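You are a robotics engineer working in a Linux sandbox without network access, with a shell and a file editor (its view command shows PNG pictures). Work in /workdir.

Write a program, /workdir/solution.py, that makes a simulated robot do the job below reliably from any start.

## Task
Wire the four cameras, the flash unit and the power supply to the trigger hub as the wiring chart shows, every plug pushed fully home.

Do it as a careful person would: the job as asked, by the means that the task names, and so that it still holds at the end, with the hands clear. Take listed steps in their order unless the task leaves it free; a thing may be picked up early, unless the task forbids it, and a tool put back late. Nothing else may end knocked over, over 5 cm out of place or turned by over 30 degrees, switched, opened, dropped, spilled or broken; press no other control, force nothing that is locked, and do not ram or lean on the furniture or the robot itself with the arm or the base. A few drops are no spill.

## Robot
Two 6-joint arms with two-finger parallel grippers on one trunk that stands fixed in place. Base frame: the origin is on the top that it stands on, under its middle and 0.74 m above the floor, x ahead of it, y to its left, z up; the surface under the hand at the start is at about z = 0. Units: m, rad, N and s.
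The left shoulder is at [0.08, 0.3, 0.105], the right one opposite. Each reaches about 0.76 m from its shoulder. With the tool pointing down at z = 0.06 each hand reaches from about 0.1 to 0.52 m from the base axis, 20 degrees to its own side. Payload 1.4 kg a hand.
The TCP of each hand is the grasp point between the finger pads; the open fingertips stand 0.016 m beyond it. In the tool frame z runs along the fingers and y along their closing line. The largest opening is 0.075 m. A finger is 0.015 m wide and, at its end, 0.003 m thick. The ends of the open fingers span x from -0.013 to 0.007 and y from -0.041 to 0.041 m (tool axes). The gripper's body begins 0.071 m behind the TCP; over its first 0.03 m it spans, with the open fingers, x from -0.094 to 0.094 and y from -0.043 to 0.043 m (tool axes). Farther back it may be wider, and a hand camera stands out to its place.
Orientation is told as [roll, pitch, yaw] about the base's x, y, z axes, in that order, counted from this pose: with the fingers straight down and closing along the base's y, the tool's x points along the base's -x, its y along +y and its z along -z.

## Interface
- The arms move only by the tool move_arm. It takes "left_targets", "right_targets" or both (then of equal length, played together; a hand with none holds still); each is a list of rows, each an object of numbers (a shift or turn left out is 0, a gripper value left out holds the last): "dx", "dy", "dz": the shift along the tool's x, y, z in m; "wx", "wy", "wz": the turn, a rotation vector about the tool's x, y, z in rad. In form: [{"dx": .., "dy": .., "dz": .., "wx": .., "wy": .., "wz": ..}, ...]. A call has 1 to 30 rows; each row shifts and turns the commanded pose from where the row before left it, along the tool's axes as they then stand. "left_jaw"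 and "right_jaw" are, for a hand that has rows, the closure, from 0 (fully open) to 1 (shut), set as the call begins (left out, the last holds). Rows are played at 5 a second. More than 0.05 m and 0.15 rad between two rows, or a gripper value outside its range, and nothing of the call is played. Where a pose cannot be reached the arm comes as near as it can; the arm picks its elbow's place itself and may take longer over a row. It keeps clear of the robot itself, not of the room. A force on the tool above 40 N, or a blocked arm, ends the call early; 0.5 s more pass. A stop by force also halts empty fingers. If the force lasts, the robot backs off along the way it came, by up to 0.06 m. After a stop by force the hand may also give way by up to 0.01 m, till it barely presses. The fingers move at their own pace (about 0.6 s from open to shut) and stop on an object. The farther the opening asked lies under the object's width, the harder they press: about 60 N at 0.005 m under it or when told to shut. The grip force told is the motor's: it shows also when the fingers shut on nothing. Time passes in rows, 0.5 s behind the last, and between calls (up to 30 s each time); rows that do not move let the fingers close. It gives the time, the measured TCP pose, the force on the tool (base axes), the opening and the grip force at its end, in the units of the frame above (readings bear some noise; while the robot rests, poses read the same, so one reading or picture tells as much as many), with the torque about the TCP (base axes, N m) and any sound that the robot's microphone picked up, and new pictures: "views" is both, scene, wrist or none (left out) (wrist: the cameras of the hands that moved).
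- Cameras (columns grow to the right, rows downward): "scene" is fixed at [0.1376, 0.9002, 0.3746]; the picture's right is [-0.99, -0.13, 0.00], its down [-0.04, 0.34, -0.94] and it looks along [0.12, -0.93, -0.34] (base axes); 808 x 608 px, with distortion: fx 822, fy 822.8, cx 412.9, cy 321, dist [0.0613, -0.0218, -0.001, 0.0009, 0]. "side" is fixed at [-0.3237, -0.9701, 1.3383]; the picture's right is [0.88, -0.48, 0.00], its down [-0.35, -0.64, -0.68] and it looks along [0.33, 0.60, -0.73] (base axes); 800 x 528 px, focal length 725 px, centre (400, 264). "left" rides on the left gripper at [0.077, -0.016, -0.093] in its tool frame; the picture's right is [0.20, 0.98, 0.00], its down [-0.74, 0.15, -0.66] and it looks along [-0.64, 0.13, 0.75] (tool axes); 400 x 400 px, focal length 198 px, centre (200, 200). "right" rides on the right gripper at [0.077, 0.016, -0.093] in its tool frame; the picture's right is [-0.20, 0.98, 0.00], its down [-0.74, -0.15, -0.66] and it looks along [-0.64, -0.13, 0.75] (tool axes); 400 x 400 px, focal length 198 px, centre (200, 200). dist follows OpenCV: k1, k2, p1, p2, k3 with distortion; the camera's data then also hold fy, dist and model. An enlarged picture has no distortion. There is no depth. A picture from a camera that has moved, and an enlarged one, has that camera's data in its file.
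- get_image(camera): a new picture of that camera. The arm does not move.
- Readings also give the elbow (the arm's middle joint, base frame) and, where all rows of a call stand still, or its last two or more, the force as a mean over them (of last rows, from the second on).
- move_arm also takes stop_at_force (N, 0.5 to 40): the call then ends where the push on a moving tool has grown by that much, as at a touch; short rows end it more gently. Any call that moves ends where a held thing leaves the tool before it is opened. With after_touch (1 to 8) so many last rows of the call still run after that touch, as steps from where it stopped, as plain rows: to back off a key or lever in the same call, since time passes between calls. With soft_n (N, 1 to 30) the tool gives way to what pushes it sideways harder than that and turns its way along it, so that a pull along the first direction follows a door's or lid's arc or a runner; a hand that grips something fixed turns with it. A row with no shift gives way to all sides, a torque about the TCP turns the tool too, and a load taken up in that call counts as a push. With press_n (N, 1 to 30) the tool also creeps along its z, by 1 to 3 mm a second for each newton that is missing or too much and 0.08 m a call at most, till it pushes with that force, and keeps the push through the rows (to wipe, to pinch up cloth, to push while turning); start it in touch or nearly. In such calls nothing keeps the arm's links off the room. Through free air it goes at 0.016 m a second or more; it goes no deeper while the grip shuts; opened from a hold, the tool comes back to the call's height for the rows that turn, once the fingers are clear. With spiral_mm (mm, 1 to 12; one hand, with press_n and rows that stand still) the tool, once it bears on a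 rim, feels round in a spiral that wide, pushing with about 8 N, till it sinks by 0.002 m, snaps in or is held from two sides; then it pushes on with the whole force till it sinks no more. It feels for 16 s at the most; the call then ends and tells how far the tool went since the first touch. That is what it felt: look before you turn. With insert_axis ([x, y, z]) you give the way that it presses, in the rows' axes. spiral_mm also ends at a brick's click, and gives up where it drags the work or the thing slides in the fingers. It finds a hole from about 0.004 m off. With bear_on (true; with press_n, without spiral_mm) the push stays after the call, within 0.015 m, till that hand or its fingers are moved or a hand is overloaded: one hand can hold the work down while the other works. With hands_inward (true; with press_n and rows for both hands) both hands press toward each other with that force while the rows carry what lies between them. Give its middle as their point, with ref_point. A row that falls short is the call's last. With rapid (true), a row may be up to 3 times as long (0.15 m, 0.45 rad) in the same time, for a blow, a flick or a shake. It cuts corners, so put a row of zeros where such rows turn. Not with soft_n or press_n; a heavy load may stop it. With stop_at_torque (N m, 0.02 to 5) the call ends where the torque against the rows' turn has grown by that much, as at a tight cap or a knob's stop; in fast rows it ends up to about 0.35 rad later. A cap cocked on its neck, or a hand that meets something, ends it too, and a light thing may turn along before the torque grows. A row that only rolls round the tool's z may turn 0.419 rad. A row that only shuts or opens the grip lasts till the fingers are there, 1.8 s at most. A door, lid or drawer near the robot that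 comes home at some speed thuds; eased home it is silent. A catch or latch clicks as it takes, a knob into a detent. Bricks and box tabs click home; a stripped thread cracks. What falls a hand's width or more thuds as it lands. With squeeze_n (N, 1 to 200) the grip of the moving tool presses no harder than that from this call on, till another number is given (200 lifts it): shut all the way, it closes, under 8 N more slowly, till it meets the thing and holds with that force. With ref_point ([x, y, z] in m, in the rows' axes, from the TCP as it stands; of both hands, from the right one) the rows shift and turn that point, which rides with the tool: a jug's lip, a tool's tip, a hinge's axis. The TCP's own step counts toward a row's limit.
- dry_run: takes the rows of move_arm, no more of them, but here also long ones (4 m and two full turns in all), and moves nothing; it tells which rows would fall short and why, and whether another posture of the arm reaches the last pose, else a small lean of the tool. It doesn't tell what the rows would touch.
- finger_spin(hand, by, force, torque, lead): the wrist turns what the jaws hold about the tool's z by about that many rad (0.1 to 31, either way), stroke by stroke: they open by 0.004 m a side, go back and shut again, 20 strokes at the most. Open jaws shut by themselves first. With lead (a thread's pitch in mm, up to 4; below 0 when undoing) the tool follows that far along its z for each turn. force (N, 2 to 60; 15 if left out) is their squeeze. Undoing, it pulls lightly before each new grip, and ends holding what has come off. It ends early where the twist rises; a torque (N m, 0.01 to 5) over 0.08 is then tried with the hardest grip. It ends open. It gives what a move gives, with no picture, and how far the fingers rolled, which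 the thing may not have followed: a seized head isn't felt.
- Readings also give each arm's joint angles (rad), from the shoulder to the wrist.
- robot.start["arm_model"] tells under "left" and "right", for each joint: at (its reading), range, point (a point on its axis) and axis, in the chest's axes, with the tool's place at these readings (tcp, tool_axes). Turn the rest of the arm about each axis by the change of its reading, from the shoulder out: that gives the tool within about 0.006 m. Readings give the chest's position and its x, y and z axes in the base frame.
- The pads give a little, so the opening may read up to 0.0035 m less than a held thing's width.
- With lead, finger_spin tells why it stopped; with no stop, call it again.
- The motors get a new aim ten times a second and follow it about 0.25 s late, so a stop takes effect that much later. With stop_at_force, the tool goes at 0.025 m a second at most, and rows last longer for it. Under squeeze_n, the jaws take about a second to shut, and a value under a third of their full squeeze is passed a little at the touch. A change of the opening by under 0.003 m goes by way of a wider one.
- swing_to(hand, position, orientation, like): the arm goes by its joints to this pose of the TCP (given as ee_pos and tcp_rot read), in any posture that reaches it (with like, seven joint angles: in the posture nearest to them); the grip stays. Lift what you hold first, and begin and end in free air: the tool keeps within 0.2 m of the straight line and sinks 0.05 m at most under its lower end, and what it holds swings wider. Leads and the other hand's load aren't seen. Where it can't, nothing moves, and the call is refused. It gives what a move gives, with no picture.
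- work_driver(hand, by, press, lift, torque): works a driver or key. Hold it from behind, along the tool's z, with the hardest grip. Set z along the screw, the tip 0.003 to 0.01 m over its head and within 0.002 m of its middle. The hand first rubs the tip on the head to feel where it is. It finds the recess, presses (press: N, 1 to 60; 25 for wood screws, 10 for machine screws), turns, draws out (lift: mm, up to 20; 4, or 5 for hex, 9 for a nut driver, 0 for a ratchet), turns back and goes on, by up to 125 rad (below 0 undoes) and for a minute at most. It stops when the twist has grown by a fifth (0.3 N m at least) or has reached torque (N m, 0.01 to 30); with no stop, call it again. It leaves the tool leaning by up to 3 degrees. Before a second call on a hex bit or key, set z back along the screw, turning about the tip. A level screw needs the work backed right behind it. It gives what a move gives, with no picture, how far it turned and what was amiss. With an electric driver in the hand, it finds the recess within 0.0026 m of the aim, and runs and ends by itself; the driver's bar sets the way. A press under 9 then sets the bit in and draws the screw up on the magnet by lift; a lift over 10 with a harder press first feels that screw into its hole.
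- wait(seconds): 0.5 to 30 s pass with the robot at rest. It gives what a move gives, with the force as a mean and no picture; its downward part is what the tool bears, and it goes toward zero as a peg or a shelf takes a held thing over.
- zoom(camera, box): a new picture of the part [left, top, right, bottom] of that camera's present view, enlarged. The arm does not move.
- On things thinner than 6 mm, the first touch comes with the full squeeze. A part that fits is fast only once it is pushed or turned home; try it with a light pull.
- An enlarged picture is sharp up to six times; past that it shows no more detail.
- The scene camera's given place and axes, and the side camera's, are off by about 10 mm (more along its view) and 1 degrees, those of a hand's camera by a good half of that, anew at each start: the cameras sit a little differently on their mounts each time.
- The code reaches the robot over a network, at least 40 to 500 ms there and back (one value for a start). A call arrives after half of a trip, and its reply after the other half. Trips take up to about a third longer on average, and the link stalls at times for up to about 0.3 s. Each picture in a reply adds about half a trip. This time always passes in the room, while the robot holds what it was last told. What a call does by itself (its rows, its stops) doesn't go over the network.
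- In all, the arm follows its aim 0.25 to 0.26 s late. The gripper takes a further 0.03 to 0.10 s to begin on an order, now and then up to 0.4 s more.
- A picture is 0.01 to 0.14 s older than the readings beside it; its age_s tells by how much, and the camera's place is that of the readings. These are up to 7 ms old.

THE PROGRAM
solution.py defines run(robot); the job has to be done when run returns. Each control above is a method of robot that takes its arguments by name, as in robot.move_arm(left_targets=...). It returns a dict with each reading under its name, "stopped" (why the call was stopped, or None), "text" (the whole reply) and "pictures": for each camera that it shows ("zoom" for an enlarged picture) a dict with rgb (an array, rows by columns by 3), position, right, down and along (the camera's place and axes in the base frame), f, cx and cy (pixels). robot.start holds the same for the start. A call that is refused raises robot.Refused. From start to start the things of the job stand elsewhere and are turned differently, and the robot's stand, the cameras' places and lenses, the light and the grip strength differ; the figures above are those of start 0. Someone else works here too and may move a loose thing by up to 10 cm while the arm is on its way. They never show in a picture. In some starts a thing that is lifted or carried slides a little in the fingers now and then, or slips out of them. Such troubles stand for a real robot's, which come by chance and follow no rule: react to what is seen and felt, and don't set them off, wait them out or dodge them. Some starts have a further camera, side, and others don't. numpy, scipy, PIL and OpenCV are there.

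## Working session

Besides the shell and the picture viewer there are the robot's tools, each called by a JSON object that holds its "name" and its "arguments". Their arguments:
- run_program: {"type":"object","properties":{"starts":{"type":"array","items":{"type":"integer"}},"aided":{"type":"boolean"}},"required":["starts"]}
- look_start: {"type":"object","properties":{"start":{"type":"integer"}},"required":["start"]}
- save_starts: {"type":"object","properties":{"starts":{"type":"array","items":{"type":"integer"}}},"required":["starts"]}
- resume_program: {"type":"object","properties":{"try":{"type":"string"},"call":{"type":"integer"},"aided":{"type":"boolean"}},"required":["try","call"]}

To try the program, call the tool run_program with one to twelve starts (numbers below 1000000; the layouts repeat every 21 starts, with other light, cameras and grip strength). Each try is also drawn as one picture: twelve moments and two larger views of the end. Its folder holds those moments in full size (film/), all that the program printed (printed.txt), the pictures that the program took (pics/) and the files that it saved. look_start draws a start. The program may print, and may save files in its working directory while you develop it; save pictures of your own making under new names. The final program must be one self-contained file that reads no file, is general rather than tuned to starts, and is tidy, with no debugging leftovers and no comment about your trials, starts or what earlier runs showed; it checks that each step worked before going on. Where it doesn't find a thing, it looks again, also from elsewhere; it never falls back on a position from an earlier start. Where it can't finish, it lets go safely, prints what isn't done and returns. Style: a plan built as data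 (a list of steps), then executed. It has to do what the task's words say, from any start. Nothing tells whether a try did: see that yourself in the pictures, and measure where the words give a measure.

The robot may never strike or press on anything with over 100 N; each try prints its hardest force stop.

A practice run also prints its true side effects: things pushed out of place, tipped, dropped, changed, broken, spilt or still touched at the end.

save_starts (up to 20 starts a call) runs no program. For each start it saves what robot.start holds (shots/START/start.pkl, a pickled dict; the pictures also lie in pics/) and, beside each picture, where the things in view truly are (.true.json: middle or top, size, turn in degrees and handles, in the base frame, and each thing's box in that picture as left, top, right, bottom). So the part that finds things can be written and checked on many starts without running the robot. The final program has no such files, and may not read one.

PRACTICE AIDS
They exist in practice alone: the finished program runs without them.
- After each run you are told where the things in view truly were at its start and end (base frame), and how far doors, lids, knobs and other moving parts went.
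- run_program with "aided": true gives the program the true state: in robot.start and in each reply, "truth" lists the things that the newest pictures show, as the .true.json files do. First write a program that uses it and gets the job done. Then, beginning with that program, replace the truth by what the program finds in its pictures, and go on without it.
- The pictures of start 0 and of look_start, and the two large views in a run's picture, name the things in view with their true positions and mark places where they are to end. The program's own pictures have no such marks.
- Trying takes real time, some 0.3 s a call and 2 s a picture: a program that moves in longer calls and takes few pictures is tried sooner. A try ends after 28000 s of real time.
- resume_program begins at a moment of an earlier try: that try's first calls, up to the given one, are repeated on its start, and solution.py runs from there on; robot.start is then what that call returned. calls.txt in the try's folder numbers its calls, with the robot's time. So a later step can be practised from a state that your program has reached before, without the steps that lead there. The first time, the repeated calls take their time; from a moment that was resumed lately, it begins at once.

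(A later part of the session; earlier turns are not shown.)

{"name": "run_program", "arguments": {"starts": [786608,108092,126686,605214,88231,810462,706766,583921,60010,104555,745905,74848]}}

```text
start 786608: the program ran to its end; ended at 1583 s after 757 calls; force stops 0; side effects: none; picture: runs/055_start786608/film.png
truly, at the start (base frame, m): power lead middle [0.206, 0.323, 0.029]; power plug middle [0.296, 0.383, 0.006], turned 17.0 degrees; power plug middle [0.305, 0.302, 0.01], turned -13.0 degrees; sync lead middle [0.257, -0.306, 0.003]; sync plug middle [0.357, -0.256, 0.006], turned -82.0 degrees; sync plug middle [0.367, -0.324, 0.006], turned -82.0 degrees; data lead middle [0.247, 0.249, 0.003]; data plug middle [0.355, 0.27, 0.006], turned -97.0 degrees; data plug middle [0.346, 0.203, 0.006], turned -96.0 degrees; data lead middle [0.221, 0.089, 0.004]; data plug middle [0.321, 0.133, 0.006], turned -84.0 degrees; data plug middle [0.328, 0.067, 0.006], turned -84.0 degrees; data lead middle [0.279, 0.025, 0.003]; data plug middle [0.388, 0.023, 0.006], turned -107.0 degrees; data plug middle [0.367, -0.041, 0.006], turned -109.0 degrees; data lead middle [0.288, -0.152, 0.003]
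truly, at the end (base frame, m): power lead middle [0.328, 0.241, 0.037]; power plug middle [0.421, 0.34, 0.05], turned -90.0 degrees; power plug middle [0.421, 0.14, 0.05], turned -124.0 degrees; sync lead middle [0.329, -0.159, 0.029]; sync plug middle [0.423, -0.06, 0.05], turned -90.0 degrees; sync plug middle [0.423, -0.26, 0.05], turned -91.0 degrees; data lead middle [0.326, 0.184, 0.025]; data plug middle [0.421, 0.268, 0.05], turned -90.0 degrees; data plug middle [0.421, 0.1, 0.05], turned -90.0 degrees; data lead middle [0.324, 0.132, 0.026]; data plug middle [0.421, 0.205, 0.05], turned -90.0 degrees; data plug middle [0.421, 0.06, 0.05], turned -90.0 degrees; data lead middle [0.323, -0.078, 0.023]; data plug middle [0.421, -0.02, 0.05], turned -90.0 degrees; data plug middle [0.421, -0.125, 0.049], turned -90.0 degrees; data lead middle [0.331, -0.085, 0.027]
plug in the other end of the lead of the blue camera: the plug lies otherwise than it seemed
All six leads are plugged in.

start 108092: the program ran to its end; ended at 1421 s after 777 calls; force stops 0; side effects: none; picture: runs/055_start108092/film.png
truly, at the start (base frame, m): power lead middle [0.205, 0.285, 0.004]; power plug middle [0.309, 0.32, 0.006], turned -91.0 degrees; power plug middle [0.31, 0.251, 0.006], turned -90.0 degrees; sync lead middle [0.249, -0.243, 0.003]; sync plug middle [0.361, -0.246, 0.006], turned -109.0 degrees; sync plug middle [0.338, -0.31, 0.006], turned -109.0 degrees; data lead middle [0.294, 0.229, 0.003]; data plug middle [0.403, 0.24, 0.006], turned -102.0 degrees; data plug middle [0.389, 0.174, 0.006], turned -102.0 degrees; data lead middle [0.238, 0.144, 0.03]; data plug middle [0.352, 0.147, 0.009], turned -20.0 degrees; data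 plug middle [0.291, 0.058, 0.012], turned -52.0 degrees; data lead middle [0.248, 0.029, 0.003]; data plug middle [0.353, -0.004, 0.006], turned -124.0 degrees; data plug middle [0.313, -0.058, 0.006], turned -126.0 degrees; data lead middle [0.303, -0.155, 0.003]
truly, at the end (base frame, m): power lead middle [0.329, 0.24, 0.03]; power plug middle [0.421, 0.34, 0.05], turned -90.0 degrees; power plug middle [0.421, 0.14, 0.05], turned -90.0 degrees; sync lead middle [0.328, -0.159, 0.031]; sync plug middle [0.423, -0.06, 0.05], turned -90.0 degrees; sync plug middle [0.423, -0.26, 0.05], turned -90.0 degrees; data lead middle [0.325, 0.184, 0.027]; data plug middle [0.421, 0.268, 0.05], turned -90.0 degrees; data plug middle [0.421, 0.1, 0.05], turned -90.0 degrees; data lead middle [0.324, 0.134, 0.025]; data plug middle [0.421, 0.205, 0.05], turned -90.0 degrees; data plug middle [0.421, 0.06, 0.05], turned -90.0 degrees; data lead middle [0.33, -0.083, 0.029]; data plug middle [0.421, 0.02, 0.05], turned -90.0 degrees; data plug middle [0.421, -0.188, 0.049], turned -90.0 degrees; data lead middle [0.321, -0.073, 0.026]
All six leads are plugged in.

start 126686: the program ran to its end; ended at 1399 s after 762 calls; force stops 0; side effects: none; picture: runs/055_start126686/film.png
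truly, at the start (base frame, m): power lead middle [0.219, 0.286, 0.003]; power plug middle [0.325, 0.314, 0.006], turned -94.0 degrees; power plug middle [0.321, 0.246, 0.006], turned -94.0 degrees; sync lead middle [0.219, -0.275, 0.004]; sync plug middle [0.329, -0.252, 0.006], turned -95.0 degrees; sync plug middle [0.322, -0.32, 0.006], turned -97.0 degrees; data lead middle [0.177, 0.172, 0.003]; data plug middle [0.287, 0.178, 0.006], turned -105.0 degrees; data plug middle [0.269, 0.113, 0.006], turned -105.0 degrees; data lead middle [0.267, 0.135, 0.008]; data plug middle [0.375, 0.135, 0.006], turned -107.0 degrees; data plug middle [0.355, 0.07, 0.006], turned -107.0 degrees; data lead middle [0.264, 0.005, 0.003]; data plug middle [0.372, 0.022, 0.006], turned -100.0 degrees; data plug middle [0.361, -0.045, 0.006], turned -100.0 degrees; data lead middle [0.243, -0.21, 0.003]
truly, at the end (base frame, m): power lead middle [0.329, 0.238, 0.027]; power plug middle [0.421, 0.34, 0.049], turned -90.0 degrees; power plug middle [0.421, 0.14, 0.05], turned -90.0 degrees; sync lead middle [0.329, -0.159, 0.028]; sync plug middle [0.423, -0.06, 0.05], turned -90.0 degrees; sync plug middle [0.423, -0.26, 0.049], turned -91.0 degrees; data lead middle [0.324, 0.131, 0.025]; data plug middle [0.421, 0.205, 0.05], turned -90.0 degrees; data plug middle [0.421, 0.06, 0.05], turned -90.0 degrees; data lead middle [0.326, 0.188, 0.028]; data plug middle [0.421, 0.268, 0.05], turned -90.0 degrees; data plug middle [0.421, 0.1, 0.05], turned -90.0 degrees; data lead middle [0.322, -0.075, 0.023]; data plug middle [0.421, -0.02, 0.05], turned -90.0 degrees; data plug middle [0.421, -0.125, 0.049], turned -90.0 degrees; data lead middle [0.331, -0.084, 0.028]
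All six leads are plugged in.

start 605214: the program ran to its end; ended at 1333 s after 739 calls; force stops 0; side effects: none; picture: runs/055_start605214/film.png
truly, at the start (base frame, m): power lead middle [0.204, 0.357, 0.003]; power plug middle [0.313, 0.376, 0.006], turned -98.0 degrees; power plug middle [0.303, 0.308, 0.006], turned -98.0 degrees; sync lead middle [0.284, -0.363, 0.003]; sync plug middle [0.354, -0.276, 0.006], turned -57.0 degrees; sync plug middle [0.392, -0.333, 0.006], turned -57.0 degrees; data lead middle [0.183, 0.223, 0.003]; data plug middle [0.285, 0.26, 0.006], turned -88.0 degrees; data plug middle [0.288, 0.192, 0.006], turned -88.0 degrees; data lead middle [0.303, 0.127, 0.003]; data plug middle [0.384, 0.2, 0.006], turned -66.0 degrees; data plug middle [0.412, 0.138, 0.006], turned -66.0 degrees; data lead middle [0.264, -0.091, 0.004]; data plug middle [0.333, -0.006, 0.006], turned -58.0 degrees; data plug middle [0.369, -0.064, 0.006], turned -57.0 degrees; data lead middle [0.213, -0.113, 0.003]
truly, at the end (base frame, m): power lead middle [0.329, 0.24, 0.029]; power plug middle [0.421, 0.34, 0.05], turned -90.0 degrees; power plug middle [0.421, 0.14, 0.05], turned -90.0 degrees; sync lead middle [0.328, -0.159, 0.031]; sync plug middle [0.423, -0.06, 0.05], turned -90.0 degrees; sync plug middle [0.423, -0.26, 0.05], turned -90.0 degrees; data lead middle [0.325, 0.184, 0.027]; data plug middle [0.421, 0.268, 0.05], turned -90.0 degrees; data plug middle [0.421, 0.1, 0.05], turned -90.0 degrees; data lead middle [0.324, 0.133, 0.025]; data plug middle [0.421, 0.205, 0.05], turned -90.0 degrees; data plug middle [0.421, 0.06, 0.05], turned -90.0 degrees; data lead middle [0.321, -0.073, 0.025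]; data plug middle [0.421, -0.02, 0.05], turned -90.0 degrees; data plug middle [0.421, -0.125, 0.05], turned -90.0 degrees; data lead middle [0.33, -0.083, 0.029]
All six leads are plugged in.

start 88231: the program ran to its end; ended at 1134 s after 694 calls; force stops 0; side effects: none; picture: runs/055_start88231/film.png
truly, at the start (base frame, m): power lead middle [0.24, 0.261, 0.003]; power plug middle [0.33, 0.324, 0.006], turned -73.0 degrees; power plug middle [0.349, 0.259, 0.006], turned -73.0 degrees; sync lead middle [0.174, -0.379, 0.003]; sync plug middle [0.274, -0.328, 0.006], turned -81.0 degrees; sync plug middle [0.285, -0.395, 0.006], turned -81.0 degrees; data lead middle [0.226, 0.09, 0.003]; data plug middle [0.298, 0.173, 0.006], turned -59.0 degrees; data plug middle [0.333, 0.114, 0.006], turned -59.0 degrees; data lead middle [0.283, -0.017, 0.003]; data plug middle [0.387, 0.019, 0.006], turned -89.0 degrees; data plug middle [0.388, -0.049, 0.006], turned -89.0 degrees; data lead middle [0.208, -0.142, 0.004]; data plug middle [0.311, -0.102, 0.006], turned -88.0 degrees; data plug middle [0.314, -0.17, 0.006], turned -87.0 degrees; data lead middle [0.298, -0.19, 0.003]
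truly, at the end (base frame, m): power lead middle [0.329, 0.14, 0.029]; power plug middle [0.421, 0.24, 0.05], turned -90.0 degrees; power plug middle [0.421, 0.04, 0.05], turned -90.0 degrees; sync lead middle [0.328, -0.259, 0.032]; sync plug middle [0.423, -0.16, 0.05], turned -90.0 degrees; sync plug middle [0.423, -0.36, 0.049], turned -91.0 degrees; data lead middle [0.325, 0.084, 0.027]; data plug middle [0.421, 0.0, 0.05], turned -90.0 degrees; data lead middle [0.324, 0.032, 0.025]; data plug middle [0.421, 0.105, 0.05], turned -90.0 degrees; data plug middle [0.421, -0.04, 0.05], turned -90.0 degrees; data lead middle [0.33, -0.184, 0.032]; data plug middle [0.421, -0.08, 0.05], turned -90.0 degrees; data plug middle [0.421, -0.288, 0.05], turned -90.0 degrees; data lead middle [0.321, -0.171, 0.025]; data plug middle [0.421, -0.12, 0.05], turned -90.0 degrees
All six leads are plugged in.

start 810462: the program ran to its end; ended at 1463 s after 920 calls; force stops 0; side effects: none; picture: runs/055_start810462/film.png
truly, at the start (base frame, m): power lead middle [0.312, 0.191, 0.003]; power plug middle [0.418, 0.198, 0.006], turned -98.0 degrees; power plug middle [0.408, 0.131, 0.006], turned -98.0 degrees; sync lead middle [0.325, -0.47, 0.003]; sync plug middle [0.418, -0.406, 0.006], turned -73.0 degrees; sync plug middle [0.437, -0.471, 0.006], turned -73.0 degrees; data lead middle [0.194, 0.128, 0.004]; data plug middle [0.304, 0.141, 0.006], turned -101.0 degrees; data plug middle [0.289, 0.074, 0.006], turned -100.0 degrees; data lead middle [0.267, 0.068, 0.003]; data plug middle [0.37, 0.031, 0.006], turned -128.0 degrees; data plug middle [0.328, -0.022, 0.006], turned -128.0 degrees; data lead middle [0.285, -0.075,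 0.003]; data plug middle [0.394, -0.035, 0.006], turned -103.0 degrees; data plug middle [0.378, -0.102, 0.006], turned -103.0 degrees; data lead middle [0.28, -0.276, 0.003]
truly, at the end (base frame, m): power lead middle [0.329, 0.144, 0.027]; power plug middle [0.421, 0.24, 0.049], turned -89.0 degrees; power plug middle [0.421, 0.04, 0.049], turned -90.0 degrees; sync lead middle [0.328, -0.26, 0.03]; sync plug middle [0.423, -0.16, 0.05], turned -90.0 degrees; sync plug middle [0.423, -0.36, 0.049], turned -91.0 degrees; data lead middle [0.325, 0.084, 0.029]; data plug middle [0.421, 0.168, 0.05], turned -90.0 degrees; data plug middle [0.421, 0.0, 0.05], turned -90.0 degrees; data lead middle [0.324, 0.034, 0.025]; data plug middle [0.421, 0.105, 0.05], turned -90.0 degrees; data plug middle [0.421, -0.04, 0.05], turned -90.0 degrees; data lead middle [0.333, -0.196, 0.029]; data plug middle [0.421, -0.08, 0.05], turned -90.0 degrees; data plug middle [0.421, -0.288, 0.05], turned -90.0 degrees; data lead middle [0.322, -0.172, 0.024]
plug in the other end of the lead of the power supply: the plug lies otherwise than it seemed
All six leads are plugged in.

start 706766: the program ran to its end; ended at 1348 s after 805 calls; force stops 0; side effects: none; picture: runs/055_start706766/film.png
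truly, at the start (base frame, m): power lead middle [0.206, 0.323, 0.029]; power plug middle [0.296, 0.383, 0.006], turned 17.0 degrees; power plug middle [0.305, 0.302, 0.01], turned -13.0 degrees; sync lead middle [0.257, -0.306, 0.003]; sync plug middle [0.357, -0.256, 0.006], turned -82.0 degrees; sync plug middle [0.367, -0.324, 0.006], turned -82.0 degrees; data lead middle [0.247, 0.249, 0.003]; data plug middle [0.355, 0.27, 0.006], turned -97.0 degrees; data plug middle [0.346, 0.203, 0.006], turned -96.0 degrees; data lead middle [0.221, 0.089, 0.004]; data plug middle [0.321, 0.133, 0.006], turned -84.0 degrees; data plug middle [0.328, 0.067, 0.006], turned -84.0 degrees; data lead middle [0.279, 0.025, 0.003]; data plug middle [0.388, 0.023, 0.006], turned -107.0 degrees; data plug middle [0.367, -0.041, 0.006], turned -109.0 degrees; data lead middle [0.288, -0.152, 0.003]
truly, at the end (base frame, m): power lead middle [0.328, 0.241, 0.034]; power plug middle [0.421, 0.34, 0.05], turned -90.0 degrees; power plug middle [0.421, 0.14, 0.049], turned 165.0 degrees; sync lead middle [0.33, -0.159, 0.027]; sync plug middle [0.423, -0.06, 0.05], turned -90.0 degrees; sync plug middle [0.423, -0.26, 0.05], turned -90.0 degrees; data lead middle [0.326, 0.184, 0.025]; data plug middle [0.421, 0.268, 0.05], turned -90.0 degrees; data plug middle [0.421, 0.1, 0.05], turned -90.0 degrees; data lead middle [0.324, 0.133, 0.026]; data plug middle [0.421, 0.205, 0.05], turned -90.0 degrees; data plug middle [0.421, 0.06, 0.05], turned -90.0 degrees; data lead middle [0.323, -0.061, 0.023]; data plug middle [0.421, -0.02, 0.05], turned -90.0 degrees; data plug middle [0.421, -0.125, 0.05], turned -90.0 degrees; data lead middle [0.331, -0.084, 0.027]
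All six leads are plugged in.

start 583921: the program ran to its end; ended at 1572 s after 799 calls; force stops 0; side effects: none; picture: runs/055_start583921/film.png
truly, at the start (base frame, m): power lead middle [0.35, 0.463, 0.003]; power plug middle [0.454, 0.429, 0.006], turned -126.0 degrees; power plug middle [0.414, 0.374, 0.006], turned -126.0 degrees; sync lead middle [0.279, -0.287, 0.003]; sync plug middle [0.389, -0.269, 0.006], turned -99.0 degrees; sync plug middle [0.379, -0.336, 0.006], turned -99.0 degrees; data lead middle [0.284, 0.26, 0.003]; data plug middle [0.393, 0.269, 0.006], turned -103.0 degrees; data plug middle [0.377, 0.203, 0.006], turned -103.0 degrees; data lead middle [0.278, 0.129, 0.003]; data plug middle [0.388, 0.135, 0.006], turned -105.0 degrees; data plug middle [0.37, 0.069, 0.006], turned -105.0 degrees; data lead middle [0.234, 0.003, 0.003]; data plug middle [0.34, 0.03, 0.006], turned -94.0 degrees; data plug middle [0.335, -0.038, 0.006], turned -94.0 degrees; data lead middle [0.294, -0.12, 0.003]
truly, at the end (base frame, m): power lead middle [0.329, 0.24, 0.029]; power plug middle [0.421, 0.34, 0.05], turned -90.0 degrees; power plug middle [0.421, 0.14, 0.05], turned -90.0 degrees; sync lead middle [0.328, -0.159, 0.03]; sync plug middle [0.423, -0.06, 0.05], turned -90.0 degrees; sync plug middle [0.423, -0.26, 0.049], turned -91.0 degrees; data lead middle [0.325, 0.184, 0.027]; data plug middle [0.421, 0.268, 0.05], turned -90.0 degrees; data plug middle [0.421, 0.1, 0.05], turned -90.0 degrees; data lead middle [0.324, 0.132, 0.025]; data plug middle [0.421, 0.205, 0.05], turned -90.0 degrees; data plug middle [0.421, 0.06, 0.05], turned -90.0 degrees; data lead middle [0.33, -0.084, 0.03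]; data plug middle [0.421, 0.02, 0.05], turned -90.0 degrees; data plug middle [0.421, -0.188, 0.05], turned -90.0 degrees; data lead middle [0.321, -0.072, 0.026]
All six leads are plugged in.

start 60010: the program ran to its end; ended at 1388 s after 966 calls; force stops 0; side effects: none; picture: runs/055_start60010/film.png
truly, at the start (base frame, m): power lead middle [0.293, 0.271, 0.003]; power plug middle [0.373, 0.297, 0.006], turned -62.0 degrees; power plug middle [0.405, 0.237, 0.006], turned -62.0 degrees; sync lead middle [0.278, -0.282, 0.004]; sync plug middle [0.39, -0.272, 0.006], turned -102.0 degrees; sync plug middle [0.374, -0.338, 0.006], turned -104.0 degrees; data lead middle [0.177, 0.244, 0.003]; data plug middle [0.286, 0.237, 0.006], turned -111.0 degrees; data plug middle [0.262, 0.174, 0.006], turned -111.0 degrees; data lead middle [0.27, 0.143, 0.003]; data plug middle [0.383, 0.172, 0.006], turned -125.0 degrees; data plug middle [0.344, 0.116, 0.006], turned -125.0 degrees; data lead middle [0.271, 0.027, 0.003]; data plug middle [0.38, 0.018, 0.006], turned -113.0 degrees; data plug middle [0.354, -0.045, 0.006], turned -113.0 degrees; data lead middle [0.236, -0.208, 0.003]
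truly, at the end (base frame, m): power lead middle [0.335, 0.256, 0.026]; power plug middle [0.421, 0.34, 0.05], turned -90.0 degrees; power plug middle [0.421, 0.14, 0.049], turned -90.0 degrees; sync lead middle [0.328, -0.159, 0.031]; sync plug middle [0.423, -0.06, 0.05], turned -90.0 degrees; sync plug middle [0.423, -0.26, 0.05], turned -90.0 degrees; data lead middle [0.326, 0.184, 0.026]; data plug middle [0.421, 0.268, 0.049], turned -90.0 degrees; data plug middle [0.421, 0.1, 0.05], turned -90.0 degrees; data lead middle [0.335, 0.104, 0.026]; data plug middle [0.421, 0.205, 0.05], turned -90.0 degrees; data plug middle [0.421, 0.06, 0.05], turned -90.0 degrees; data lead middle [0.321, -0.073, 0.025]; data plug middle [0.421, -0.02, 0.05], turned -90.0 degrees; data plug middle [0.421, -0.125, 0.05], turned -90.0 degrees; data lead middle [0.331, -0.083, 0.029]
make room for the lead of the green camera: the plug lies otherwise than it seemed
make room for the lead of the green camera: the plug cannot be reached in this way
All six leads are plugged in.

start 104555: the program ran to its end; ended at 1232 s after 705 calls; force stops 0; side effects: none; picture: runs/055_start104555/film.png
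truly, at the start (base frame, m): power lead middle [0.224, 0.394, 0.003]; power plug middle [0.333, 0.39, 0.006], turned -110.0 degrees; power plug middle [0.31, 0.326, 0.006], turned -110.0 degrees; sync lead middle [0.227, -0.32, 0.003]; sync plug middle [0.317, -0.254, 0.006], turned -71.0 degrees; sync plug middle [0.339, -0.318, 0.006], turned -71.0 degrees; data lead middle [0.249, 0.259, 0.003]; data plug middle [0.359, 0.256, 0.006], turned -110.0 degrees; data plug middle [0.336, 0.192, 0.006], turned -110.0 degrees; data lead middle [0.275, 0.094, 0.003]; data plug middle [0.379, 0.13, 0.006], turned -89.0 degrees; data plug middle [0.38, 0.062, 0.006], turned -89.0 degrees; data lead middle [0.22, 0.019, 0.004]; data plug middle [0.331, 0.021, 0.006], turned -104.0 degrees; data plug middle [0.31, -0.042, 0.006], turned -109.0 degrees; data lead middle [0.23, -0.099, 0.003]
truly, at the end (base frame, m): power lead middle [0.329, 0.24, 0.029]; power plug middle [0.421, 0.34, 0.049], turned -90.0 degrees; power plug middle [0.421, 0.14, 0.05], turned -90.0 degrees; sync lead middle [0.328, -0.159, 0.03]; sync plug middle [0.423, -0.06, 0.05], turned -90.0 degrees; sync plug middle [0.423, -0.26, 0.049], turned -90.0 degrees; data lead middle [0.326, 0.184, 0.025]; data plug middle [0.421, 0.268, 0.05], turned -90.0 degrees; data plug middle [0.421, 0.1, 0.05], turned -90.0 degrees; data lead middle [0.324, 0.133, 0.026]; data plug middle [0.421, 0.205, 0.05], turned -90.0 degrees; data plug middle [0.421, 0.06, 0.05], turned -90.0 degrees; data lead middle [0.33, -0.084, 0.029]; data plug middle [0.421, 0.02, 0.05], turned -90.0 degrees; data plug middle [0.421, -0.188, 0.05], turned -90.0 degrees; data lead middle [0.321, -0.071, 0.025]
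All six leads are plugged in.

start 745905: the program ran to its end; ended at 1477 s after 891 calls; force stops 0; side effects: none; picture: runs/055_start745905/film.png
truly, at the start (base frame, m): power lead middle [0.234, 0.338, 0.003]; power plug middle [0.328, 0.394, 0.006], turned -76.0 degrees; power plug middle [0.344, 0.33, 0.006], turned -82.0 degrees; sync lead middle [0.273, -0.335, 0.003]; sync plug middle [0.364, -0.27, 0.006], turned -73.0 degrees; sync plug middle [0.385, -0.335, 0.006], turned -73.0 degrees; data lead middle [0.225, 0.239, 0.003]; data plug middle [0.321, 0.28, 0.006], turned -86.0 degrees; data plug middle [0.336, 0.219, 0.006], turned -89.0 degrees; data lead middle [0.24, 0.067, 0.004]; data plug middle [0.328, 0.133, 0.006], turned -71.0 degrees; data plug middle [0.349, 0.069, 0.006], turned -72.0 degrees; data lead middle [0.216, 0.002, 0.004]; data plug middle [0.326, 0.001, 0.006], turned -107.0 degrees; data plug middle [0.303, -0.063, 0.006], turned -109.0 degrees; data lead middle [0.327, -0.089, 0.003]
truly, at the end (base frame, m): power lead middle [0.329, 0.24, 0.029]; power plug middle [0.421, 0.34, 0.05], turned -90.0 degrees; power plug middle [0.421, 0.14, 0.05], turned -90.0 degrees; sync lead middle [0.329, -0.159, 0.028]; sync plug middle [0.423, -0.06, 0.05], turned -90.0 degrees; sync plug middle [0.423, -0.26, 0.049], turned -91.0 degrees; data lead middle [0.326, 0.184, 0.027]; data plug middle [0.421, 0.268, 0.05], turned -90.0 degrees; data plug middle [0.421, 0.1, 0.05], turned -90.0 degrees; data lead middle [0.33, 0.11, 0.027]; data plug middle [0.421, 0.205, 0.05], turned -90.0 degrees; data plug middle [0.421, 0.06, 0.05], turned -90.0 degrees; data lead middle [0.338, -0.033, 0.027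]; data plug middle [0.421, -0.02, 0.05], turned -91.0 degrees; data plug middle [0.421, -0.125, 0.05], turned -90.0 degrees; data lead middle [0.34, -0.101, 0.028]
plug in the other end of the lead of the yellow camera: a pose is out of the right arm's reach
All six leads are plugged in.

start 74848: the program ran to its end; ended at 1463 s after 874 calls; force stops 0; side effects: none; picture: runs/055_start74848/film.png
truly, at the start (base frame, m): power lead middle [0.228, 0.423, 0.003]; power plug middle [0.334, 0.394, 0.006], turned -124.0 degrees; power plug middle [0.296, 0.337, 0.006], turned -122.0 degrees; sync lead middle [0.261, -0.239, 0.003]; sync plug middle [0.36, -0.187, 0.006], turned -80.0 degrees; sync plug middle [0.371, -0.254, 0.006], turned -80.0 degrees; data lead middle [0.287, 0.327, 0.003]; data plug middle [0.395, 0.342, 0.006], turned -101.0 degrees; data plug middle [0.383, 0.275, 0.006], turned -100.0 degrees; data lead middle [0.23, 0.153, 0.004]; data plug middle [0.31, 0.23, 0.006], turned -64.0 degrees; data plug middle [0.338, 0.167, 0.006], turned -63.0 degrees; data lead middle [0.266, 0.09, 0.004]; data plug middle [0.373, 0.118, 0.006], turned -94.0 degrees; data plug middle [0.368, 0.051, 0.006], turned -94.0 degrees; data lead middle [0.207, -0.057, 0.003]
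truly, at the end (base frame, m): power lead middle [0.335, 0.322, 0.031]; power plug middle [0.421, 0.44, 0.05], turned -90.0 degrees; power plug middle [0.421, 0.24, 0.049], turned -90.0 degrees; sync lead middle [0.328, -0.059, 0.03]; sync plug middle [0.423, 0.04, 0.05], turned -90.0 degrees; sync plug middle [0.423, -0.16, 0.05], turned -91.0 degrees; data lead middle [0.327, 0.295, 0.025]; data plug middle [0.421, 0.368, 0.049], turned -90.0 degrees; data plug middle [0.421, 0.2, 0.05], turned -91.0 degrees; data lead middle [0.336, 0.199, 0.031]; data plug middle [0.421, 0.305, 0.05], turned -90.0 degrees; data plug middle [0.421, 0.16, 0.05], turned -89.0 degrees; data lead middle [0.329, 0.057, 0.029]; data plug middle [0.421, 0.08, 0.05], turned -90.0 degrees; data plug middle [0.421, -0.025, 0.05], turned -90.0 degrees; data lead middle [0.33, 0.016, 0.03]
All six leads are plugged in.
```

{"name": "run_program", "arguments": {"starts": [551777,511673,454062,89739,133243,303882,216007,339630,592645,766793,137935,904242]}}

```text
start 551777: the program ran to its end; ended at 1270 s after 708 calls; force stops 0; side effects: none; picture: runs/056_start551777/film.png
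truly, at the start (base frame, m): power lead middle [0.273, 0.405, 0.003]; power plug middle [0.382, 0.396, 0.006], turned -113.0 degrees; power plug middle [0.355, 0.334, 0.006], turned -113.0 degrees; sync lead middle [0.305, -0.397, 0.003]; sync plug middle [0.366, -0.304, 0.006], turned -51.0 degrees; sync plug middle [0.409, -0.357, 0.006], turned -51.0 degrees; data lead middle [0.231, 0.227, 0.003]; data plug middle [0.328, 0.278, 0.006], turned -80.0 degrees; data plug middle [0.34, 0.211, 0.006], turned -80.0 degrees; data lead middle [0.266, 0.056, 0.003]; data plug middle [0.347, 0.131, 0.006], turned -65.0 degrees; data plug middle [0.375, 0.069, 0.006], turned -65.0 degrees; data lead middle [0.241, -0.06, 0.003]; data plug middle [0.331, 0.001, 0.006], turned -74.0 degrees; data plug middle [0.35, -0.064, 0.006], turned -74.0 degrees; data lead middle [0.213, -0.195, 0.003]
truly, at the end (base frame, m): power lead middle [0.329, 0.24, 0.028]; power plug middle [0.421, 0.34, 0.049], turned -90.0 degrees; power plug middle [0.421, 0.14, 0.049], turned -91.0 degrees; sync lead middle [0.328, -0.159, 0.03]; sync plug middle [0.423, -0.06, 0.05], turned -90.0 degrees; sync plug middle [0.423, -0.26, 0.049], turned -90.0 degrees; data lead middle [0.325, 0.184, 0.027]; data plug middle [0.421, 0.268, 0.05], turned -90.0 degrees; data plug middle [0.421, 0.1, 0.05], turned -90.0 degrees; data lead middle [0.324, 0.132, 0.025]; data plug middle [0.421, 0.205, 0.05], turned -90.0 degrees; data plug middle [0.421, 0.06, 0.05], turned -90.0 degrees; data lead middle [0.33, -0.084, 0.03]; data plug middle [0.421, 0.02, 0.05], turned -90.0 degrees; data plug middle [0.421, -0.188, 0.05], turned -90.0 degrees; data lead middle [0.321, -0.073, 0.026]
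plug in the other end of the lead of the flash unit: the plug sits too deep in the fingers
All six leads are plugged in.

start 511673: the program ran to its end; ended at 1331 s after 734 calls; force stops 0; side effects: none; picture: runs/056_start511673/film.png
truly, at the start (base frame, m): power lead middle [0.229, 0.37, 0.003]; power plug middle [0.334, 0.4, 0.006], turned -93.0 degrees; power plug middle [0.331, 0.332, 0.006], turned -93.0 degrees; sync lead middle [0.285, -0.254, 0.003]; sync plug middle [0.395, -0.233, 0.006], turned -98.0 degrees; sync plug middle [0.387, -0.301, 0.006], turned -97.0 degrees; data lead middle [0.274, 0.206, 0.003]; data plug middle [0.375, 0.248, 0.006], turned -85.0 degrees; data plug middle [0.381, 0.18, 0.006], turned -85.0 degrees; data lead middle [0.289, 0.096, 0.003]; data plug middle [0.393, 0.133, 0.006], turned -89.0 degrees; data plug middle [0.394, 0.065, 0.006], turned -89.0 degrees; data lead middle [0.232, -0.021, 0.003]; data plug middle [0.339, -0.001, 0.006], turned -98.0 degrees; data plug middle [0.33, -0.069, 0.006], turned -98.0 degrees; data lead middle [0.206, -0.213, 0.004]
truly, at the end (base frame, m): power lead middle [0.329, 0.239, 0.029]; power plug middle [0.421, 0.34, 0.049], turned -90.0 degrees; power plug middle [0.421, 0.14, 0.05], turned -90.0 degrees; sync lead middle [0.328, -0.159, 0.031]; sync plug middle [0.423, -0.06, 0.05], turned -90.0 degrees; sync plug middle [0.423, -0.26, 0.049], turned -90.0 degrees; data lead middle [0.326, 0.184, 0.025]; data plug middle [0.421, 0.268, 0.049], turned -90.0 degrees; data plug middle [0.421, 0.1, 0.05], turned -90.0 degrees; data lead middle [0.323, 0.133, 0.026]; data plug middle [0.421, 0.205, 0.05], turned -90.0 degrees; data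 plug middle [0.421, 0.06, 0.05], turned -90.0 degrees; data lead middle [0.33, -0.083, 0.03]; data plug middle [0.421, 0.02, 0.05], turned -90.0 degrees; data plug middle [0.421, -0.188, 0.05], turned -90.0 degrees; data lead middle [0.321, -0.074, 0.026]
All six leads are plugged in.

start 454062: the program ran to its end; ended at 1236 s after 677 calls; force stops 0; side effects: none; picture: runs/056_start454062/film.png
truly, at the start (base frame, m): power lead middle [0.245, 0.35, 0.003]; power plug middle [0.329, 0.421, 0.006], turned -68.0 degrees; power plug middle [0.355, 0.358, 0.006], turned -68.0 degrees; sync lead middle [0.253, -0.32, 0.003]; sync plug middle [0.356, -0.275, 0.006], turned -84.0 degrees; sync plug middle [0.362, -0.343, 0.006], turned -84.0 degrees; data lead middle [0.176, 0.259, 0.003]; data plug middle [0.284, 0.237, 0.006], turned -120.0 degrees; data plug middle [0.25, 0.178, 0.006], turned -120.0 degrees; data lead middle [0.216, 0.138, 0.003]; data plug middle [0.327, 0.121, 0.006], turned -122.0 degrees; data plug middle [0.291, 0.063, 0.006], turned -122.0 degrees; data lead middle [0.279, 0.052, 0.003]; data plug middle [0.387, 0.037, 0.006], turned -116.0 degrees; data plug middle [0.358, -0.024, 0.006], turned -116.0 degrees; data lead middle [0.256, -0.184, 0.003]
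truly, at the end (base frame, m): power lead middle [0.329, 0.24, 0.029]; power plug middle [0.421, 0.34, 0.049], turned -90.0 degrees; power plug middle [0.421, 0.14, 0.049], turned -90.0 degrees; sync lead middle [0.328, -0.159, 0.029]; sync plug middle [0.423, -0.06, 0.05], turned -90.0 degrees; sync plug middle [0.423, -0.26, 0.049], turned -90.0 degrees; data lead middle [0.325, 0.184, 0.027]; data plug middle [0.421, 0.268, 0.05], turned -90.0 degrees; data plug middle [0.421, 0.1, 0.05], turned -90.0 degrees; data lead middle [0.324, 0.126, 0.026]; data plug middle [0.421, 0.205, 0.05], turned -90.0 degrees; data plug middle [0.421, 0.06, 0.05], turned -90.0 degrees; data lead middle [0.322, -0.074, 0.024]; data plug middle [0.421, -0.02, 0.05], turned -90.0 degrees; data plug middle [0.421, -0.125, 0.049], turned -90.0 degrees; data lead middle [0.331, -0.084, 0.028]
All six leads are plugged in.

start 89739: the program ran to its end; ended at 1931 s after 1137 calls; force stops 0; side effects: none; picture: runs/056_start89739/film.png
truly, at the start (base frame, m): power lead middle [0.234, 0.338, 0.003]; power plug middle [0.328, 0.394, 0.006], turned -76.0 degrees; power plug middle [0.344, 0.33, 0.006], turned -82.0 degrees; sync lead middle [0.273, -0.335, 0.003]; sync plug middle [0.364, -0.27, 0.006], turned -73.0 degrees; sync plug middle [0.385, -0.335, 0.006], turned -73.0 degrees; data lead middle [0.225, 0.239, 0.003]; data plug middle [0.321, 0.28, 0.006], turned -86.0 degrees; data plug middle [0.336, 0.219, 0.006], turned -89.0 degrees; data lead middle [0.24, 0.067, 0.004]; data plug middle [0.328, 0.133, 0.006], turned -71.0 degrees; data plug middle [0.349, 0.069, 0.006], turned -72.0 degrees; data lead middle [0.216, 0.002, 0.004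]; data plug middle [0.326, 0.001, 0.006], turned -107.0 degrees; data plug middle [0.303, -0.063, 0.006], turned -109.0 degrees; data lead middle [0.327, -0.089, 0.003]
truly, at the end (base frame, m): power lead middle [0.329, 0.24, 0.029]; power plug middle [0.421, 0.34, 0.05], turned -90.0 degrees; power plug middle [0.421, 0.14, 0.05], turned -90.0 degrees; sync lead middle [0.329, -0.16, 0.028]; sync plug middle [0.423, -0.06, 0.05], turned -90.0 degrees; sync plug middle [0.423, -0.26, 0.05], turned -90.0 degrees; data lead middle [0.326, 0.184, 0.027]; data plug middle [0.421, 0.268, 0.05], turned -90.0 degrees; data plug middle [0.421, 0.1, 0.05], turned -90.0 degrees; data lead middle [0.33, 0.108, 0.028]; data plug middle [0.421, 0.205, 0.05], turned -90.0 degrees; data plug middle [0.421, 0.06, 0.05], turned -90.0 degrees; data lead middle [0.336, -0.035, 0.026]; data plug middle [0.421, -0.02, 0.05], turned -91.0 degrees; data plug middle [0.421, -0.125, 0.049], turned -90.0 degrees; data lead middle [0.341, -0.101, 0.027]
plug in the other end of the lead of the yellow camera: the fingers did not get hold of the plug alone
plug in the other end of the lead of the yellow camera: the plug lies otherwise than it seemed
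plug in the other end of the lead of the yellow camera: the plug lies otherwise than it seemed
plug in the other end of the lead of the yellow camera: the plug cannot be reached in this way
plug in the other end of the lead of the yellow camera: something is in the fingers' way
All six leads are plugged in.

start 133243: the program ran to its end; ended at 1186 s after 702 calls; force stops 0; side effects: none; picture: runs/056_start133243/film.png
truly, at the start (base frame, m): power lead middle [0.273, 0.349, 0.003]; power plug middle [0.38, 0.376, 0.006], turned -94.0 degrees; power plug middle [0.375, 0.308, 0.006], turned -94.0 degrees; sync lead middle [0.183, -0.255, 0.003]; sync plug middle [0.295, -0.244, 0.006], turned -102.0 degrees; sync plug middle [0.28, -0.311, 0.006], turned -102.0 degrees; data lead middle [0.194, 0.249, 0.004]; data plug middle [0.303, 0.253, 0.006], turned -106.0 degrees; data plug middle [0.286, 0.188, 0.006], turned -107.0 degrees; data lead middle [0.267, 0.179, 0.003]; data plug middle [0.376, 0.191, 0.006], turned -102.0 degrees; data plug middle [0.361, 0.124, 0.006], turned -102.0 degrees; data lead middle [0.283, 0.02, 0.003]; data plug middle [0.386, 0.057, 0.006], turned -89.0 degrees; data plug middle [0.388, -0.011, 0.006], turned -89.0 degrees; data lead middle [0.179, -0.119, 0.003]
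truly, at the end (base frame, m): power lead middle [0.328, 0.24, 0.03]; power plug middle [0.421, 0.34, 0.049], turned -90.0 degrees; power plug middle [0.421, 0.14, 0.05], turned -90.0 degrees; sync lead middle [0.328, -0.159, 0.03]; sync plug middle [0.423, -0.06, 0.05], turned -90.0 degrees; sync plug middle [0.423, -0.26, 0.049], turned -91.0 degrees; data lead middle [0.327, 0.173, 0.028]; data plug middle [0.421, 0.268, 0.05], turned -90.0 degrees; data plug middle [0.421, 0.1, 0.05], turned -90.0 degrees; data lead middle [0.326, 0.149, 0.027]; data plug middle [0.421, 0.205, 0.05], turned -90.0 degrees; data plug middle [0.421, 0.06, 0.05], turned -90.0 degrees; data lead middle [0.321, -0.073, 0.025]; data plug middle [0.421, -0.02, 0.05], turned -90.0 degrees; data plug middle [0.421, -0.125, 0.05], turned -90.0 degrees; data lead middle [0.33, -0.083, 0.029]
All six leads are plugged in.

start 303882: the program ran to its end; ended at 1330 s after 770 calls; force stops 0; side effects: none; picture: runs/056_start303882/film.png
truly, at the start (base frame, m): power lead middle [0.313, 0.45, 0.003]; power plug middle [0.419, 0.42, 0.006], turned -124.0 degrees; power plug middle [0.381, 0.364, 0.006], turned -124.0 degrees; sync lead middle [0.192, -0.248, 0.004]; sync plug middle [0.303, -0.233, 0.006], turned -98.0 degrees; sync plug middle [0.291, -0.295, 0.006], turned -98.0 degrees; data lead middle [0.201, 0.204, 0.004]; data plug middle [0.288, 0.272, 0.006], turned -69.0 degrees; data plug middle [0.309, 0.212, 0.006], turned -70.0 degrees; data lead middle [0.239, 0.12, 0.004]; data plug middle [0.349, 0.125, 0.006], turned -106.0 degrees; data plug middle [0.33, 0.059, 0.006], turned -106.0 degrees; data lead middle [0.263, -0.047, 0.003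]; data plug middle [0.359, 0.005, 0.006], turned -80.0 degrees; data plug middle [0.371, -0.062, 0.006], turned -80.0 degrees; data lead middle [0.207, -0.166, 0.003]
truly, at the end (base frame, m): power lead middle [0.329, 0.24, 0.028]; power plug middle [0.421, 0.34, 0.049], turned -90.0 degrees; power plug middle [0.421, 0.14, 0.049], turned -90.0 degrees; sync lead middle [0.328, -0.16, 0.031]; sync plug middle [0.423, -0.06, 0.05], turned -90.0 degrees; sync plug middle [0.423, -0.26, 0.049], turned -90.0 degrees; data lead middle [0.325, 0.184, 0.027]; data plug middle [0.421, 0.268, 0.05], turned -90.0 degrees; data plug middle [0.421, 0.1, 0.05], turned -90.0 degrees; data lead middle [0.324, 0.132, 0.025]; data plug middle [0.421, 0.205, 0.05], turned -90.0 degrees; data plug middle [0.421, 0.06, 0.05], turned -90.0 degrees; data lead middle [0.321, -0.075, 0.024]; data plug middle [0.421, -0.02, 0.05], turned -90.0 degrees; data plug middle [0.421, -0.125, 0.049], turned -90.0 degrees; data lead middle [0.33, -0.083, 0.03]
plug in one end of the lead of the red camera: something is in the fingers' way
plug in one end of the lead of the red camera: the fingers did not get hold of the plug alone
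All six leads are plugged in.

start 216007: the program ran to its end; ended at 1720 s after 887 calls; force stops 0; side effects: none; picture: runs/056_start216007/film.png
truly, at the start (base frame, m): power lead middle [0.277, 0.259, 0.004]; power plug middle [0.384, 0.283, 0.006], turned -95.0 degrees; power plug middle [0.377, 0.216, 0.006], turned -95.0 degrees; sync lead middle [0.196, -0.233, 0.003]; sync plug middle [0.307, -0.251, 0.006], turned -117.0 degrees; sync plug middle [0.276, -0.312, 0.006], turned -117.0 degrees; data lead middle [0.211, 0.23, 0.003]; data plug middle [0.319, 0.252, 0.006], turned -97.0 degrees; data plug middle [0.311, 0.185, 0.006], turned -97.0 degrees; data lead middle [0.285, 0.14, 0.003]; data plug middle [0.399, 0.138, 0.006], turned -116.0 degrees; data plug middle [0.369, 0.077, 0.006], turned -116.0 degrees; data lead middle [0.224, -0.013, 0.005]; data plug middle [0.334, 0.017, 0.006], turned -94.0 degrees; data plug middle [0.322, -0.049, 0.006], turned -91.0 degrees; data lead middle [0.198, -0.104, 0.004]
truly, at the end (base frame, m): power lead middle [0.329, 0.24, 0.029]; power plug middle [0.421, 0.34, 0.049], turned -90.0 degrees; power plug middle [0.421, 0.14, 0.05], turned -90.0 degrees; sync lead middle [0.328, -0.159, 0.03]; sync plug middle [0.423, -0.06, 0.05], turned -90.0 degrees; sync plug middle [0.423, -0.26, 0.049], turned -90.0 degrees; data lead middle [0.326, 0.184, 0.025]; data plug middle [0.421, 0.268, 0.05], turned -90.0 degrees; data plug middle [0.421, 0.1, 0.05], turned -90.0 degrees; data lead middle [0.324, 0.123, 0.026]; data plug middle [0.421, 0.205, 0.05], turned -90.0 degrees; data plug middle [0.421, 0.06, 0.05], turned -90.0 degrees; data lead middle [0.321, -0.074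, 0.025]; data plug middle [0.421, -0.02, 0.05], turned -90.0 degrees; data plug middle [0.421, -0.125, 0.05], turned -90.0 degrees; data lead middle [0.331, -0.083, 0.029]
plug in the other end of the lead of the blue camera: the plug lies otherwise than it seemed
All six leads are plugged in.

start 339630: the program ran to its end; ended at 1348 s after 759 calls; force stops 0; side effects: none; picture: runs/056_start339630/film.png
truly, at the start (base frame, m): power lead middle [0.208, 0.405, 0.003]; power plug middle [0.316, 0.384, 0.006], turned -119.0 degrees; power plug middle [0.283, 0.325, 0.006], turned -119.0 degrees; sync lead middle [0.327, -0.35, 0.003]; sync plug middle [0.403, -0.268, 0.006], turned -61.0 degrees; sync plug middle [0.437, -0.327, 0.006], turned -61.0 degrees; data lead middle [0.199, 0.272, 0.003]; data plug middle [0.305, 0.244, 0.006], turned -123.0 degrees; data plug middle [0.268, 0.187, 0.006], turned -123.0 degrees; data lead middle [0.289, 0.157, 0.003]; data plug middle [0.396, 0.196, 0.006], turned -125.0 degrees; data plug middle [0.357, 0.14, 0.006], turned -125.0 degrees; data lead middle [0.265, -0.076, 0.004]; data plug middle [0.332, 0.011, 0.006], turned -54.0 degrees; data plug middle [0.37, -0.045, 0.006], turned -55.0 degrees; data lead middle [0.273, -0.155, 0.004]
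truly, at the end (base frame, m): power lead middle [0.329, 0.24, 0.029]; power plug middle [0.421, 0.34, 0.049], turned -90.0 degrees; power plug middle [0.421, 0.14, 0.05], turned -90.0 degrees; sync lead middle [0.328, -0.159, 0.031]; sync plug middle [0.423, -0.06, 0.05], turned -90.0 degrees; sync plug middle [0.423, -0.26, 0.05], turned -90.0 degrees; data lead middle [0.34, 0.152, 0.033]; data plug middle [0.421, 0.268, 0.05], turned -89.0 degrees; data plug middle [0.421, 0.1, 0.05], turned -90.0 degrees; data lead middle [0.333, 0.109, 0.027]; data plug middle [0.421, 0.205, 0.05], turned -90.0 degrees; data plug middle [0.421, 0.06, 0.05], turned -90.0 degrees; data lead middle [0.33, -0.084, 0.031]; data plug middle [0.421, 0.02, 0.05], turned -90.0 degrees; data plug middle [0.421, -0.188, 0.05], turned -90.0 degrees; data lead middle [0.322, -0.072, 0.025]
All six leads are plugged in.

start 592645: the program ran to its end; ended at 1567 s after 927 calls; force stops 0; side effects: none; picture: runs/056_start592645/film.png
truly, at the start (base frame, m): power lead middle [0.228, 0.423, 0.003]; power plug middle [0.334, 0.394, 0.006], turned -124.0 degrees; power plug middle [0.296, 0.337, 0.006], turned -122.0 degrees; sync lead middle [0.261, -0.239, 0.003]; sync plug middle [0.36, -0.187, 0.006], turned -80.0 degrees; sync plug middle [0.371, -0.254, 0.006], turned -80.0 degrees; data lead middle [0.287, 0.327, 0.003]; data plug middle [0.395, 0.342, 0.006], turned -101.0 degrees; data plug middle [0.383, 0.275, 0.006], turned -100.0 degrees; data lead middle [0.23, 0.153, 0.004]; data plug middle [0.31, 0.23, 0.006], turned -64.0 degrees; data plug middle [0.338, 0.167, 0.006], turned -63.0 degrees; data lead middle [0.266, 0.09, 0.004];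 data plug middle [0.373, 0.118, 0.006], turned -94.0 degrees; data plug middle [0.368, 0.051, 0.006], turned -94.0 degrees; data lead middle [0.207, -0.057, 0.003]
truly, at the end (base frame, m): power lead middle [0.329, 0.34, 0.029]; power plug middle [0.421, 0.44, 0.049], turned -90.0 degrees; power plug middle [0.421, 0.24, 0.05], turned -90.0 degrees; sync lead middle [0.328, -0.06, 0.03]; sync plug middle [0.423, 0.04, 0.05], turned -89.0 degrees; sync plug middle [0.423, -0.16, 0.049], turned -91.0 degrees; data lead middle [0.326, 0.286, 0.024]; data plug middle [0.421, 0.368, 0.05], turned -90.0 degrees; data plug middle [0.421, 0.2, 0.05], turned -90.0 degrees; data lead middle [0.336, 0.2, 0.03]; data plug middle [0.421, 0.305, 0.05], turned -90.0 degrees; data plug middle [0.421, 0.16, 0.05], turned -90.0 degrees; data lead middle [0.329, 0.058, 0.03]; data plug middle [0.421, 0.08, 0.05], turned -90.0 degrees; data plug middle [0.421, -0.025, 0.05], turned -90.0 degrees; data lead middle [0.33, 0.017, 0.03]
All six leads are plugged in.

start 766793: the program ran to its end; ended at 1199 s after 721 calls; force stops 0; side effects: none; picture: runs/056_start766793/film.png
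truly, at the start (base frame, m): power lead middle [0.229, 0.239, 0.003]; power plug middle [0.338, 0.258, 0.006], turned -98.0 degrees; power plug middle [0.328, 0.191, 0.006], turned -98.0 degrees; sync lead middle [0.291, -0.424, 0.003]; sync plug middle [0.39, -0.372, 0.006], turned -80.0 degrees; sync plug middle [0.402, -0.439, 0.006], turned -80.0 degrees; data lead middle [0.17, 0.096, 0.003]; data plug middle [0.277, 0.074, 0.006], turned -120.0 degrees; data plug middle [0.243, 0.015, 0.006], turned -120.0 degrees; data lead middle [0.278, 0.042, 0.003]; data plug middle [0.38, 0.097, 0.006], turned -118.0 degrees; data plug middle [0.348, 0.037, 0.006], turned -119.0 degrees; data lead middle [0.28, -0.068, 0.003]; data plug middle [0.385, -0.034, 0.006], turned -90.0 degrees; data plug middle [0.384, -0.102, 0.006], turned -90.0 degrees; data lead middle [0.239, -0.205, 0.003]
truly, at the end (base frame, m): power lead middle [0.329, 0.14, 0.029]; power plug middle [0.421, 0.24, 0.05], turned -90.0 degrees; power plug middle [0.421, 0.04, 0.05], turned -90.0 degrees; sync lead middle [0.328, -0.259, 0.031]; sync plug middle [0.423, -0.16, 0.05], turned -90.0 degrees; sync plug middle [0.423, -0.36, 0.049], turned -90.0 degrees; data lead middle [0.345, 0.048, 0.033]; data plug middle [0.421, 0.168, 0.05], turned -90.0 degrees; data plug middle [0.421, 0.0, 0.05], turned -90.0 degrees; data lead middle [0.336, 0.003, 0.027]; data plug middle [0.421, 0.105, 0.05], turned -90.0 degrees; data plug middle [0.421, -0.04, 0.05], turned -90.0 degrees; data lead middle [0.321, -0.173, 0.025]; data plug middle [0.421, -0.12, 0.05], turned -90.0 degrees; data plug middle [0.421, -0.225, 0.05], turned -90.0 degrees; data lead middle [0.331, -0.184, 0.03]
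plug in the other end of the lead of the red camera: a cable lies across the plug
All six leads are plugged in.

start 137935: the program ran to its end; ended at 1298 s after 712 calls; force stops 0; side effects: none; picture: runs/056_start137935/film.png
truly, at the start (base frame, m): power lead middle [0.278, 0.301, 0.003]; power plug middle [0.387, 0.316, 0.006], turned -100.0 degrees; power plug middle [0.375, 0.249, 0.006], turned -100.0 degrees; sync lead middle [0.288, -0.321, 0.003]; sync plug middle [0.392, -0.267, 0.006], turned -90.0 degrees; sync plug middle [0.392, -0.335, 0.006], turned -90.0 degrees; data lead middle [0.272, 0.077, 0.003]; data plug middle [0.348, 0.156, 0.006], turned -62.0 degrees; data plug middle [0.38, 0.097, 0.006], turned -61.0 degrees; data lead middle [0.215, -0.025, 0.003]; data plug middle [0.312, 0.026, 0.006], turned -76.0 degrees; data plug middle [0.323, -0.039, 0.006], turned -80.0 degrees; data lead middle [0.326, -0.065, 0.003]; data plug middle [0.41, 0.011, 0.006], turned -107.0 degrees; data plug middle [0.39, -0.055, 0.006], turned -107.0 degrees; data lead middle [0.207, -0.262, 0.003]
truly, at the end (base frame, m): power lead middle [0.329, 0.14, 0.029]; power plug middle [0.421, 0.24, 0.049], turned -90.0 degrees; power plug middle [0.421, 0.04, 0.05], turned -91.0 degrees; sync lead middle [0.33, -0.266, 0.027]; sync plug middle [0.423, -0.16, 0.05], turned -90.0 degrees; sync plug middle [0.423, -0.36, 0.05], turned -90.0 degrees; data lead middle [0.325, 0.084, 0.027]; data plug middle [0.421, 0.168, 0.05], turned -90.0 degrees; data plug middle [0.421, 0.0, 0.05], turned -90.0 degrees; data lead middle [0.324, 0.033, 0.025]; data plug middle [0.421, 0.105, 0.05], turned -90.0 degrees; data plug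 middle [0.421, -0.04, 0.05], turned -90.0 degrees; data lead middle [0.34, -0.203, 0.032]; data plug middle [0.421, -0.08, 0.049], turned -90.0 degrees; data plug middle [0.421, -0.288, 0.05], turned -90.0 degrees; data lead middle [0.321, -0.168, 0.024]
All six leads are plugged in.

start 904242: the program ran to its end; ended at 1650 s after 1007 calls; force stops 0; side effects: none; picture: runs/056_start904242/film.png
truly, at the start (base frame, m): power lead middle [0.342, 0.419, 0.003]; power plug middle [0.446, 0.455, 0.006], turned -89.0 degrees; power plug middle [0.447, 0.387, 0.006], turned -89.0 degrees; sync lead middle [0.233, -0.321, 0.003]; sync plug middle [0.329, -0.263, 0.006], turned -76.0 degrees; sync plug middle [0.345, -0.329, 0.006], turned -76.0 degrees; data lead middle [0.277, 0.152, 0.004]; data plug middle [0.34, 0.241, 0.006], turned -54.0 degrees; data plug middle [0.38, 0.186, 0.006], turned -53.0 degrees; data lead middle [0.256, 0.117, 0.004]; data plug middle [0.364, 0.115, 0.006], turned -109.0 degrees; data plug middle [0.345, 0.054, 0.006], turned -109.0 degrees; data lead middle [0.307, 0.038, 0.003]; data plug middle [0.411, 0.072, 0.006], turned -90.0 degrees; data plug middle [0.411, 0.004, 0.006], turned -90.0 degrees; data lead middle [0.261, -0.165, 0.003]
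truly, at the end (base frame, m): power lead middle [0.33, 0.238, 0.028]; power plug middle [0.421, 0.34, 0.049], turned -90.0 degrees; power plug middle [0.421, 0.14, 0.05], turned -90.0 degrees; sync lead middle [0.328, -0.159, 0.031]; sync plug middle [0.423, -0.06, 0.05], turned -90.0 degrees; sync plug middle [0.423, -0.26, 0.05], turned -90.0 degrees; data lead middle [0.342, 0.203, 0.035]; data plug middle [0.421, 0.268, 0.05], turned -90.0 degrees; data plug middle [0.421, 0.1, 0.049], turned -91.0 degrees; data lead middle [0.326, 0.13, 0.025]; data plug middle [0.421, 0.205, 0.05], turned -90.0 degrees; data plug middle [0.421, 0.06, 0.05], turned -90.0 degrees; data lead middle [0.321, -0.072, 0.025]; data plug middle [0.421, -0.02, 0.05], turned -90.0 degrees; data plug middle [0.421, -0.125, 0.049], turned -90.0 degrees; data lead middle [0.331, -0.084, 0.029]
plug in the other end of the lead of the green camera: the fingers do not hold the plug by its sides
plug in the other end of the lead of the green camera: the fingers do not hold the plug by its sides
plug in the other end of the lead of the green camera: the fingers did not get hold of the plug alone
plug in the other end of the lead of the green camera: the fingers did not get hold of the plug alone
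plug in one end of the lead of the power supply: the fingers did not get hold of the plug alone
make sure that every plug is still home: the plug did not go home again
All six leads are plugged in.
```

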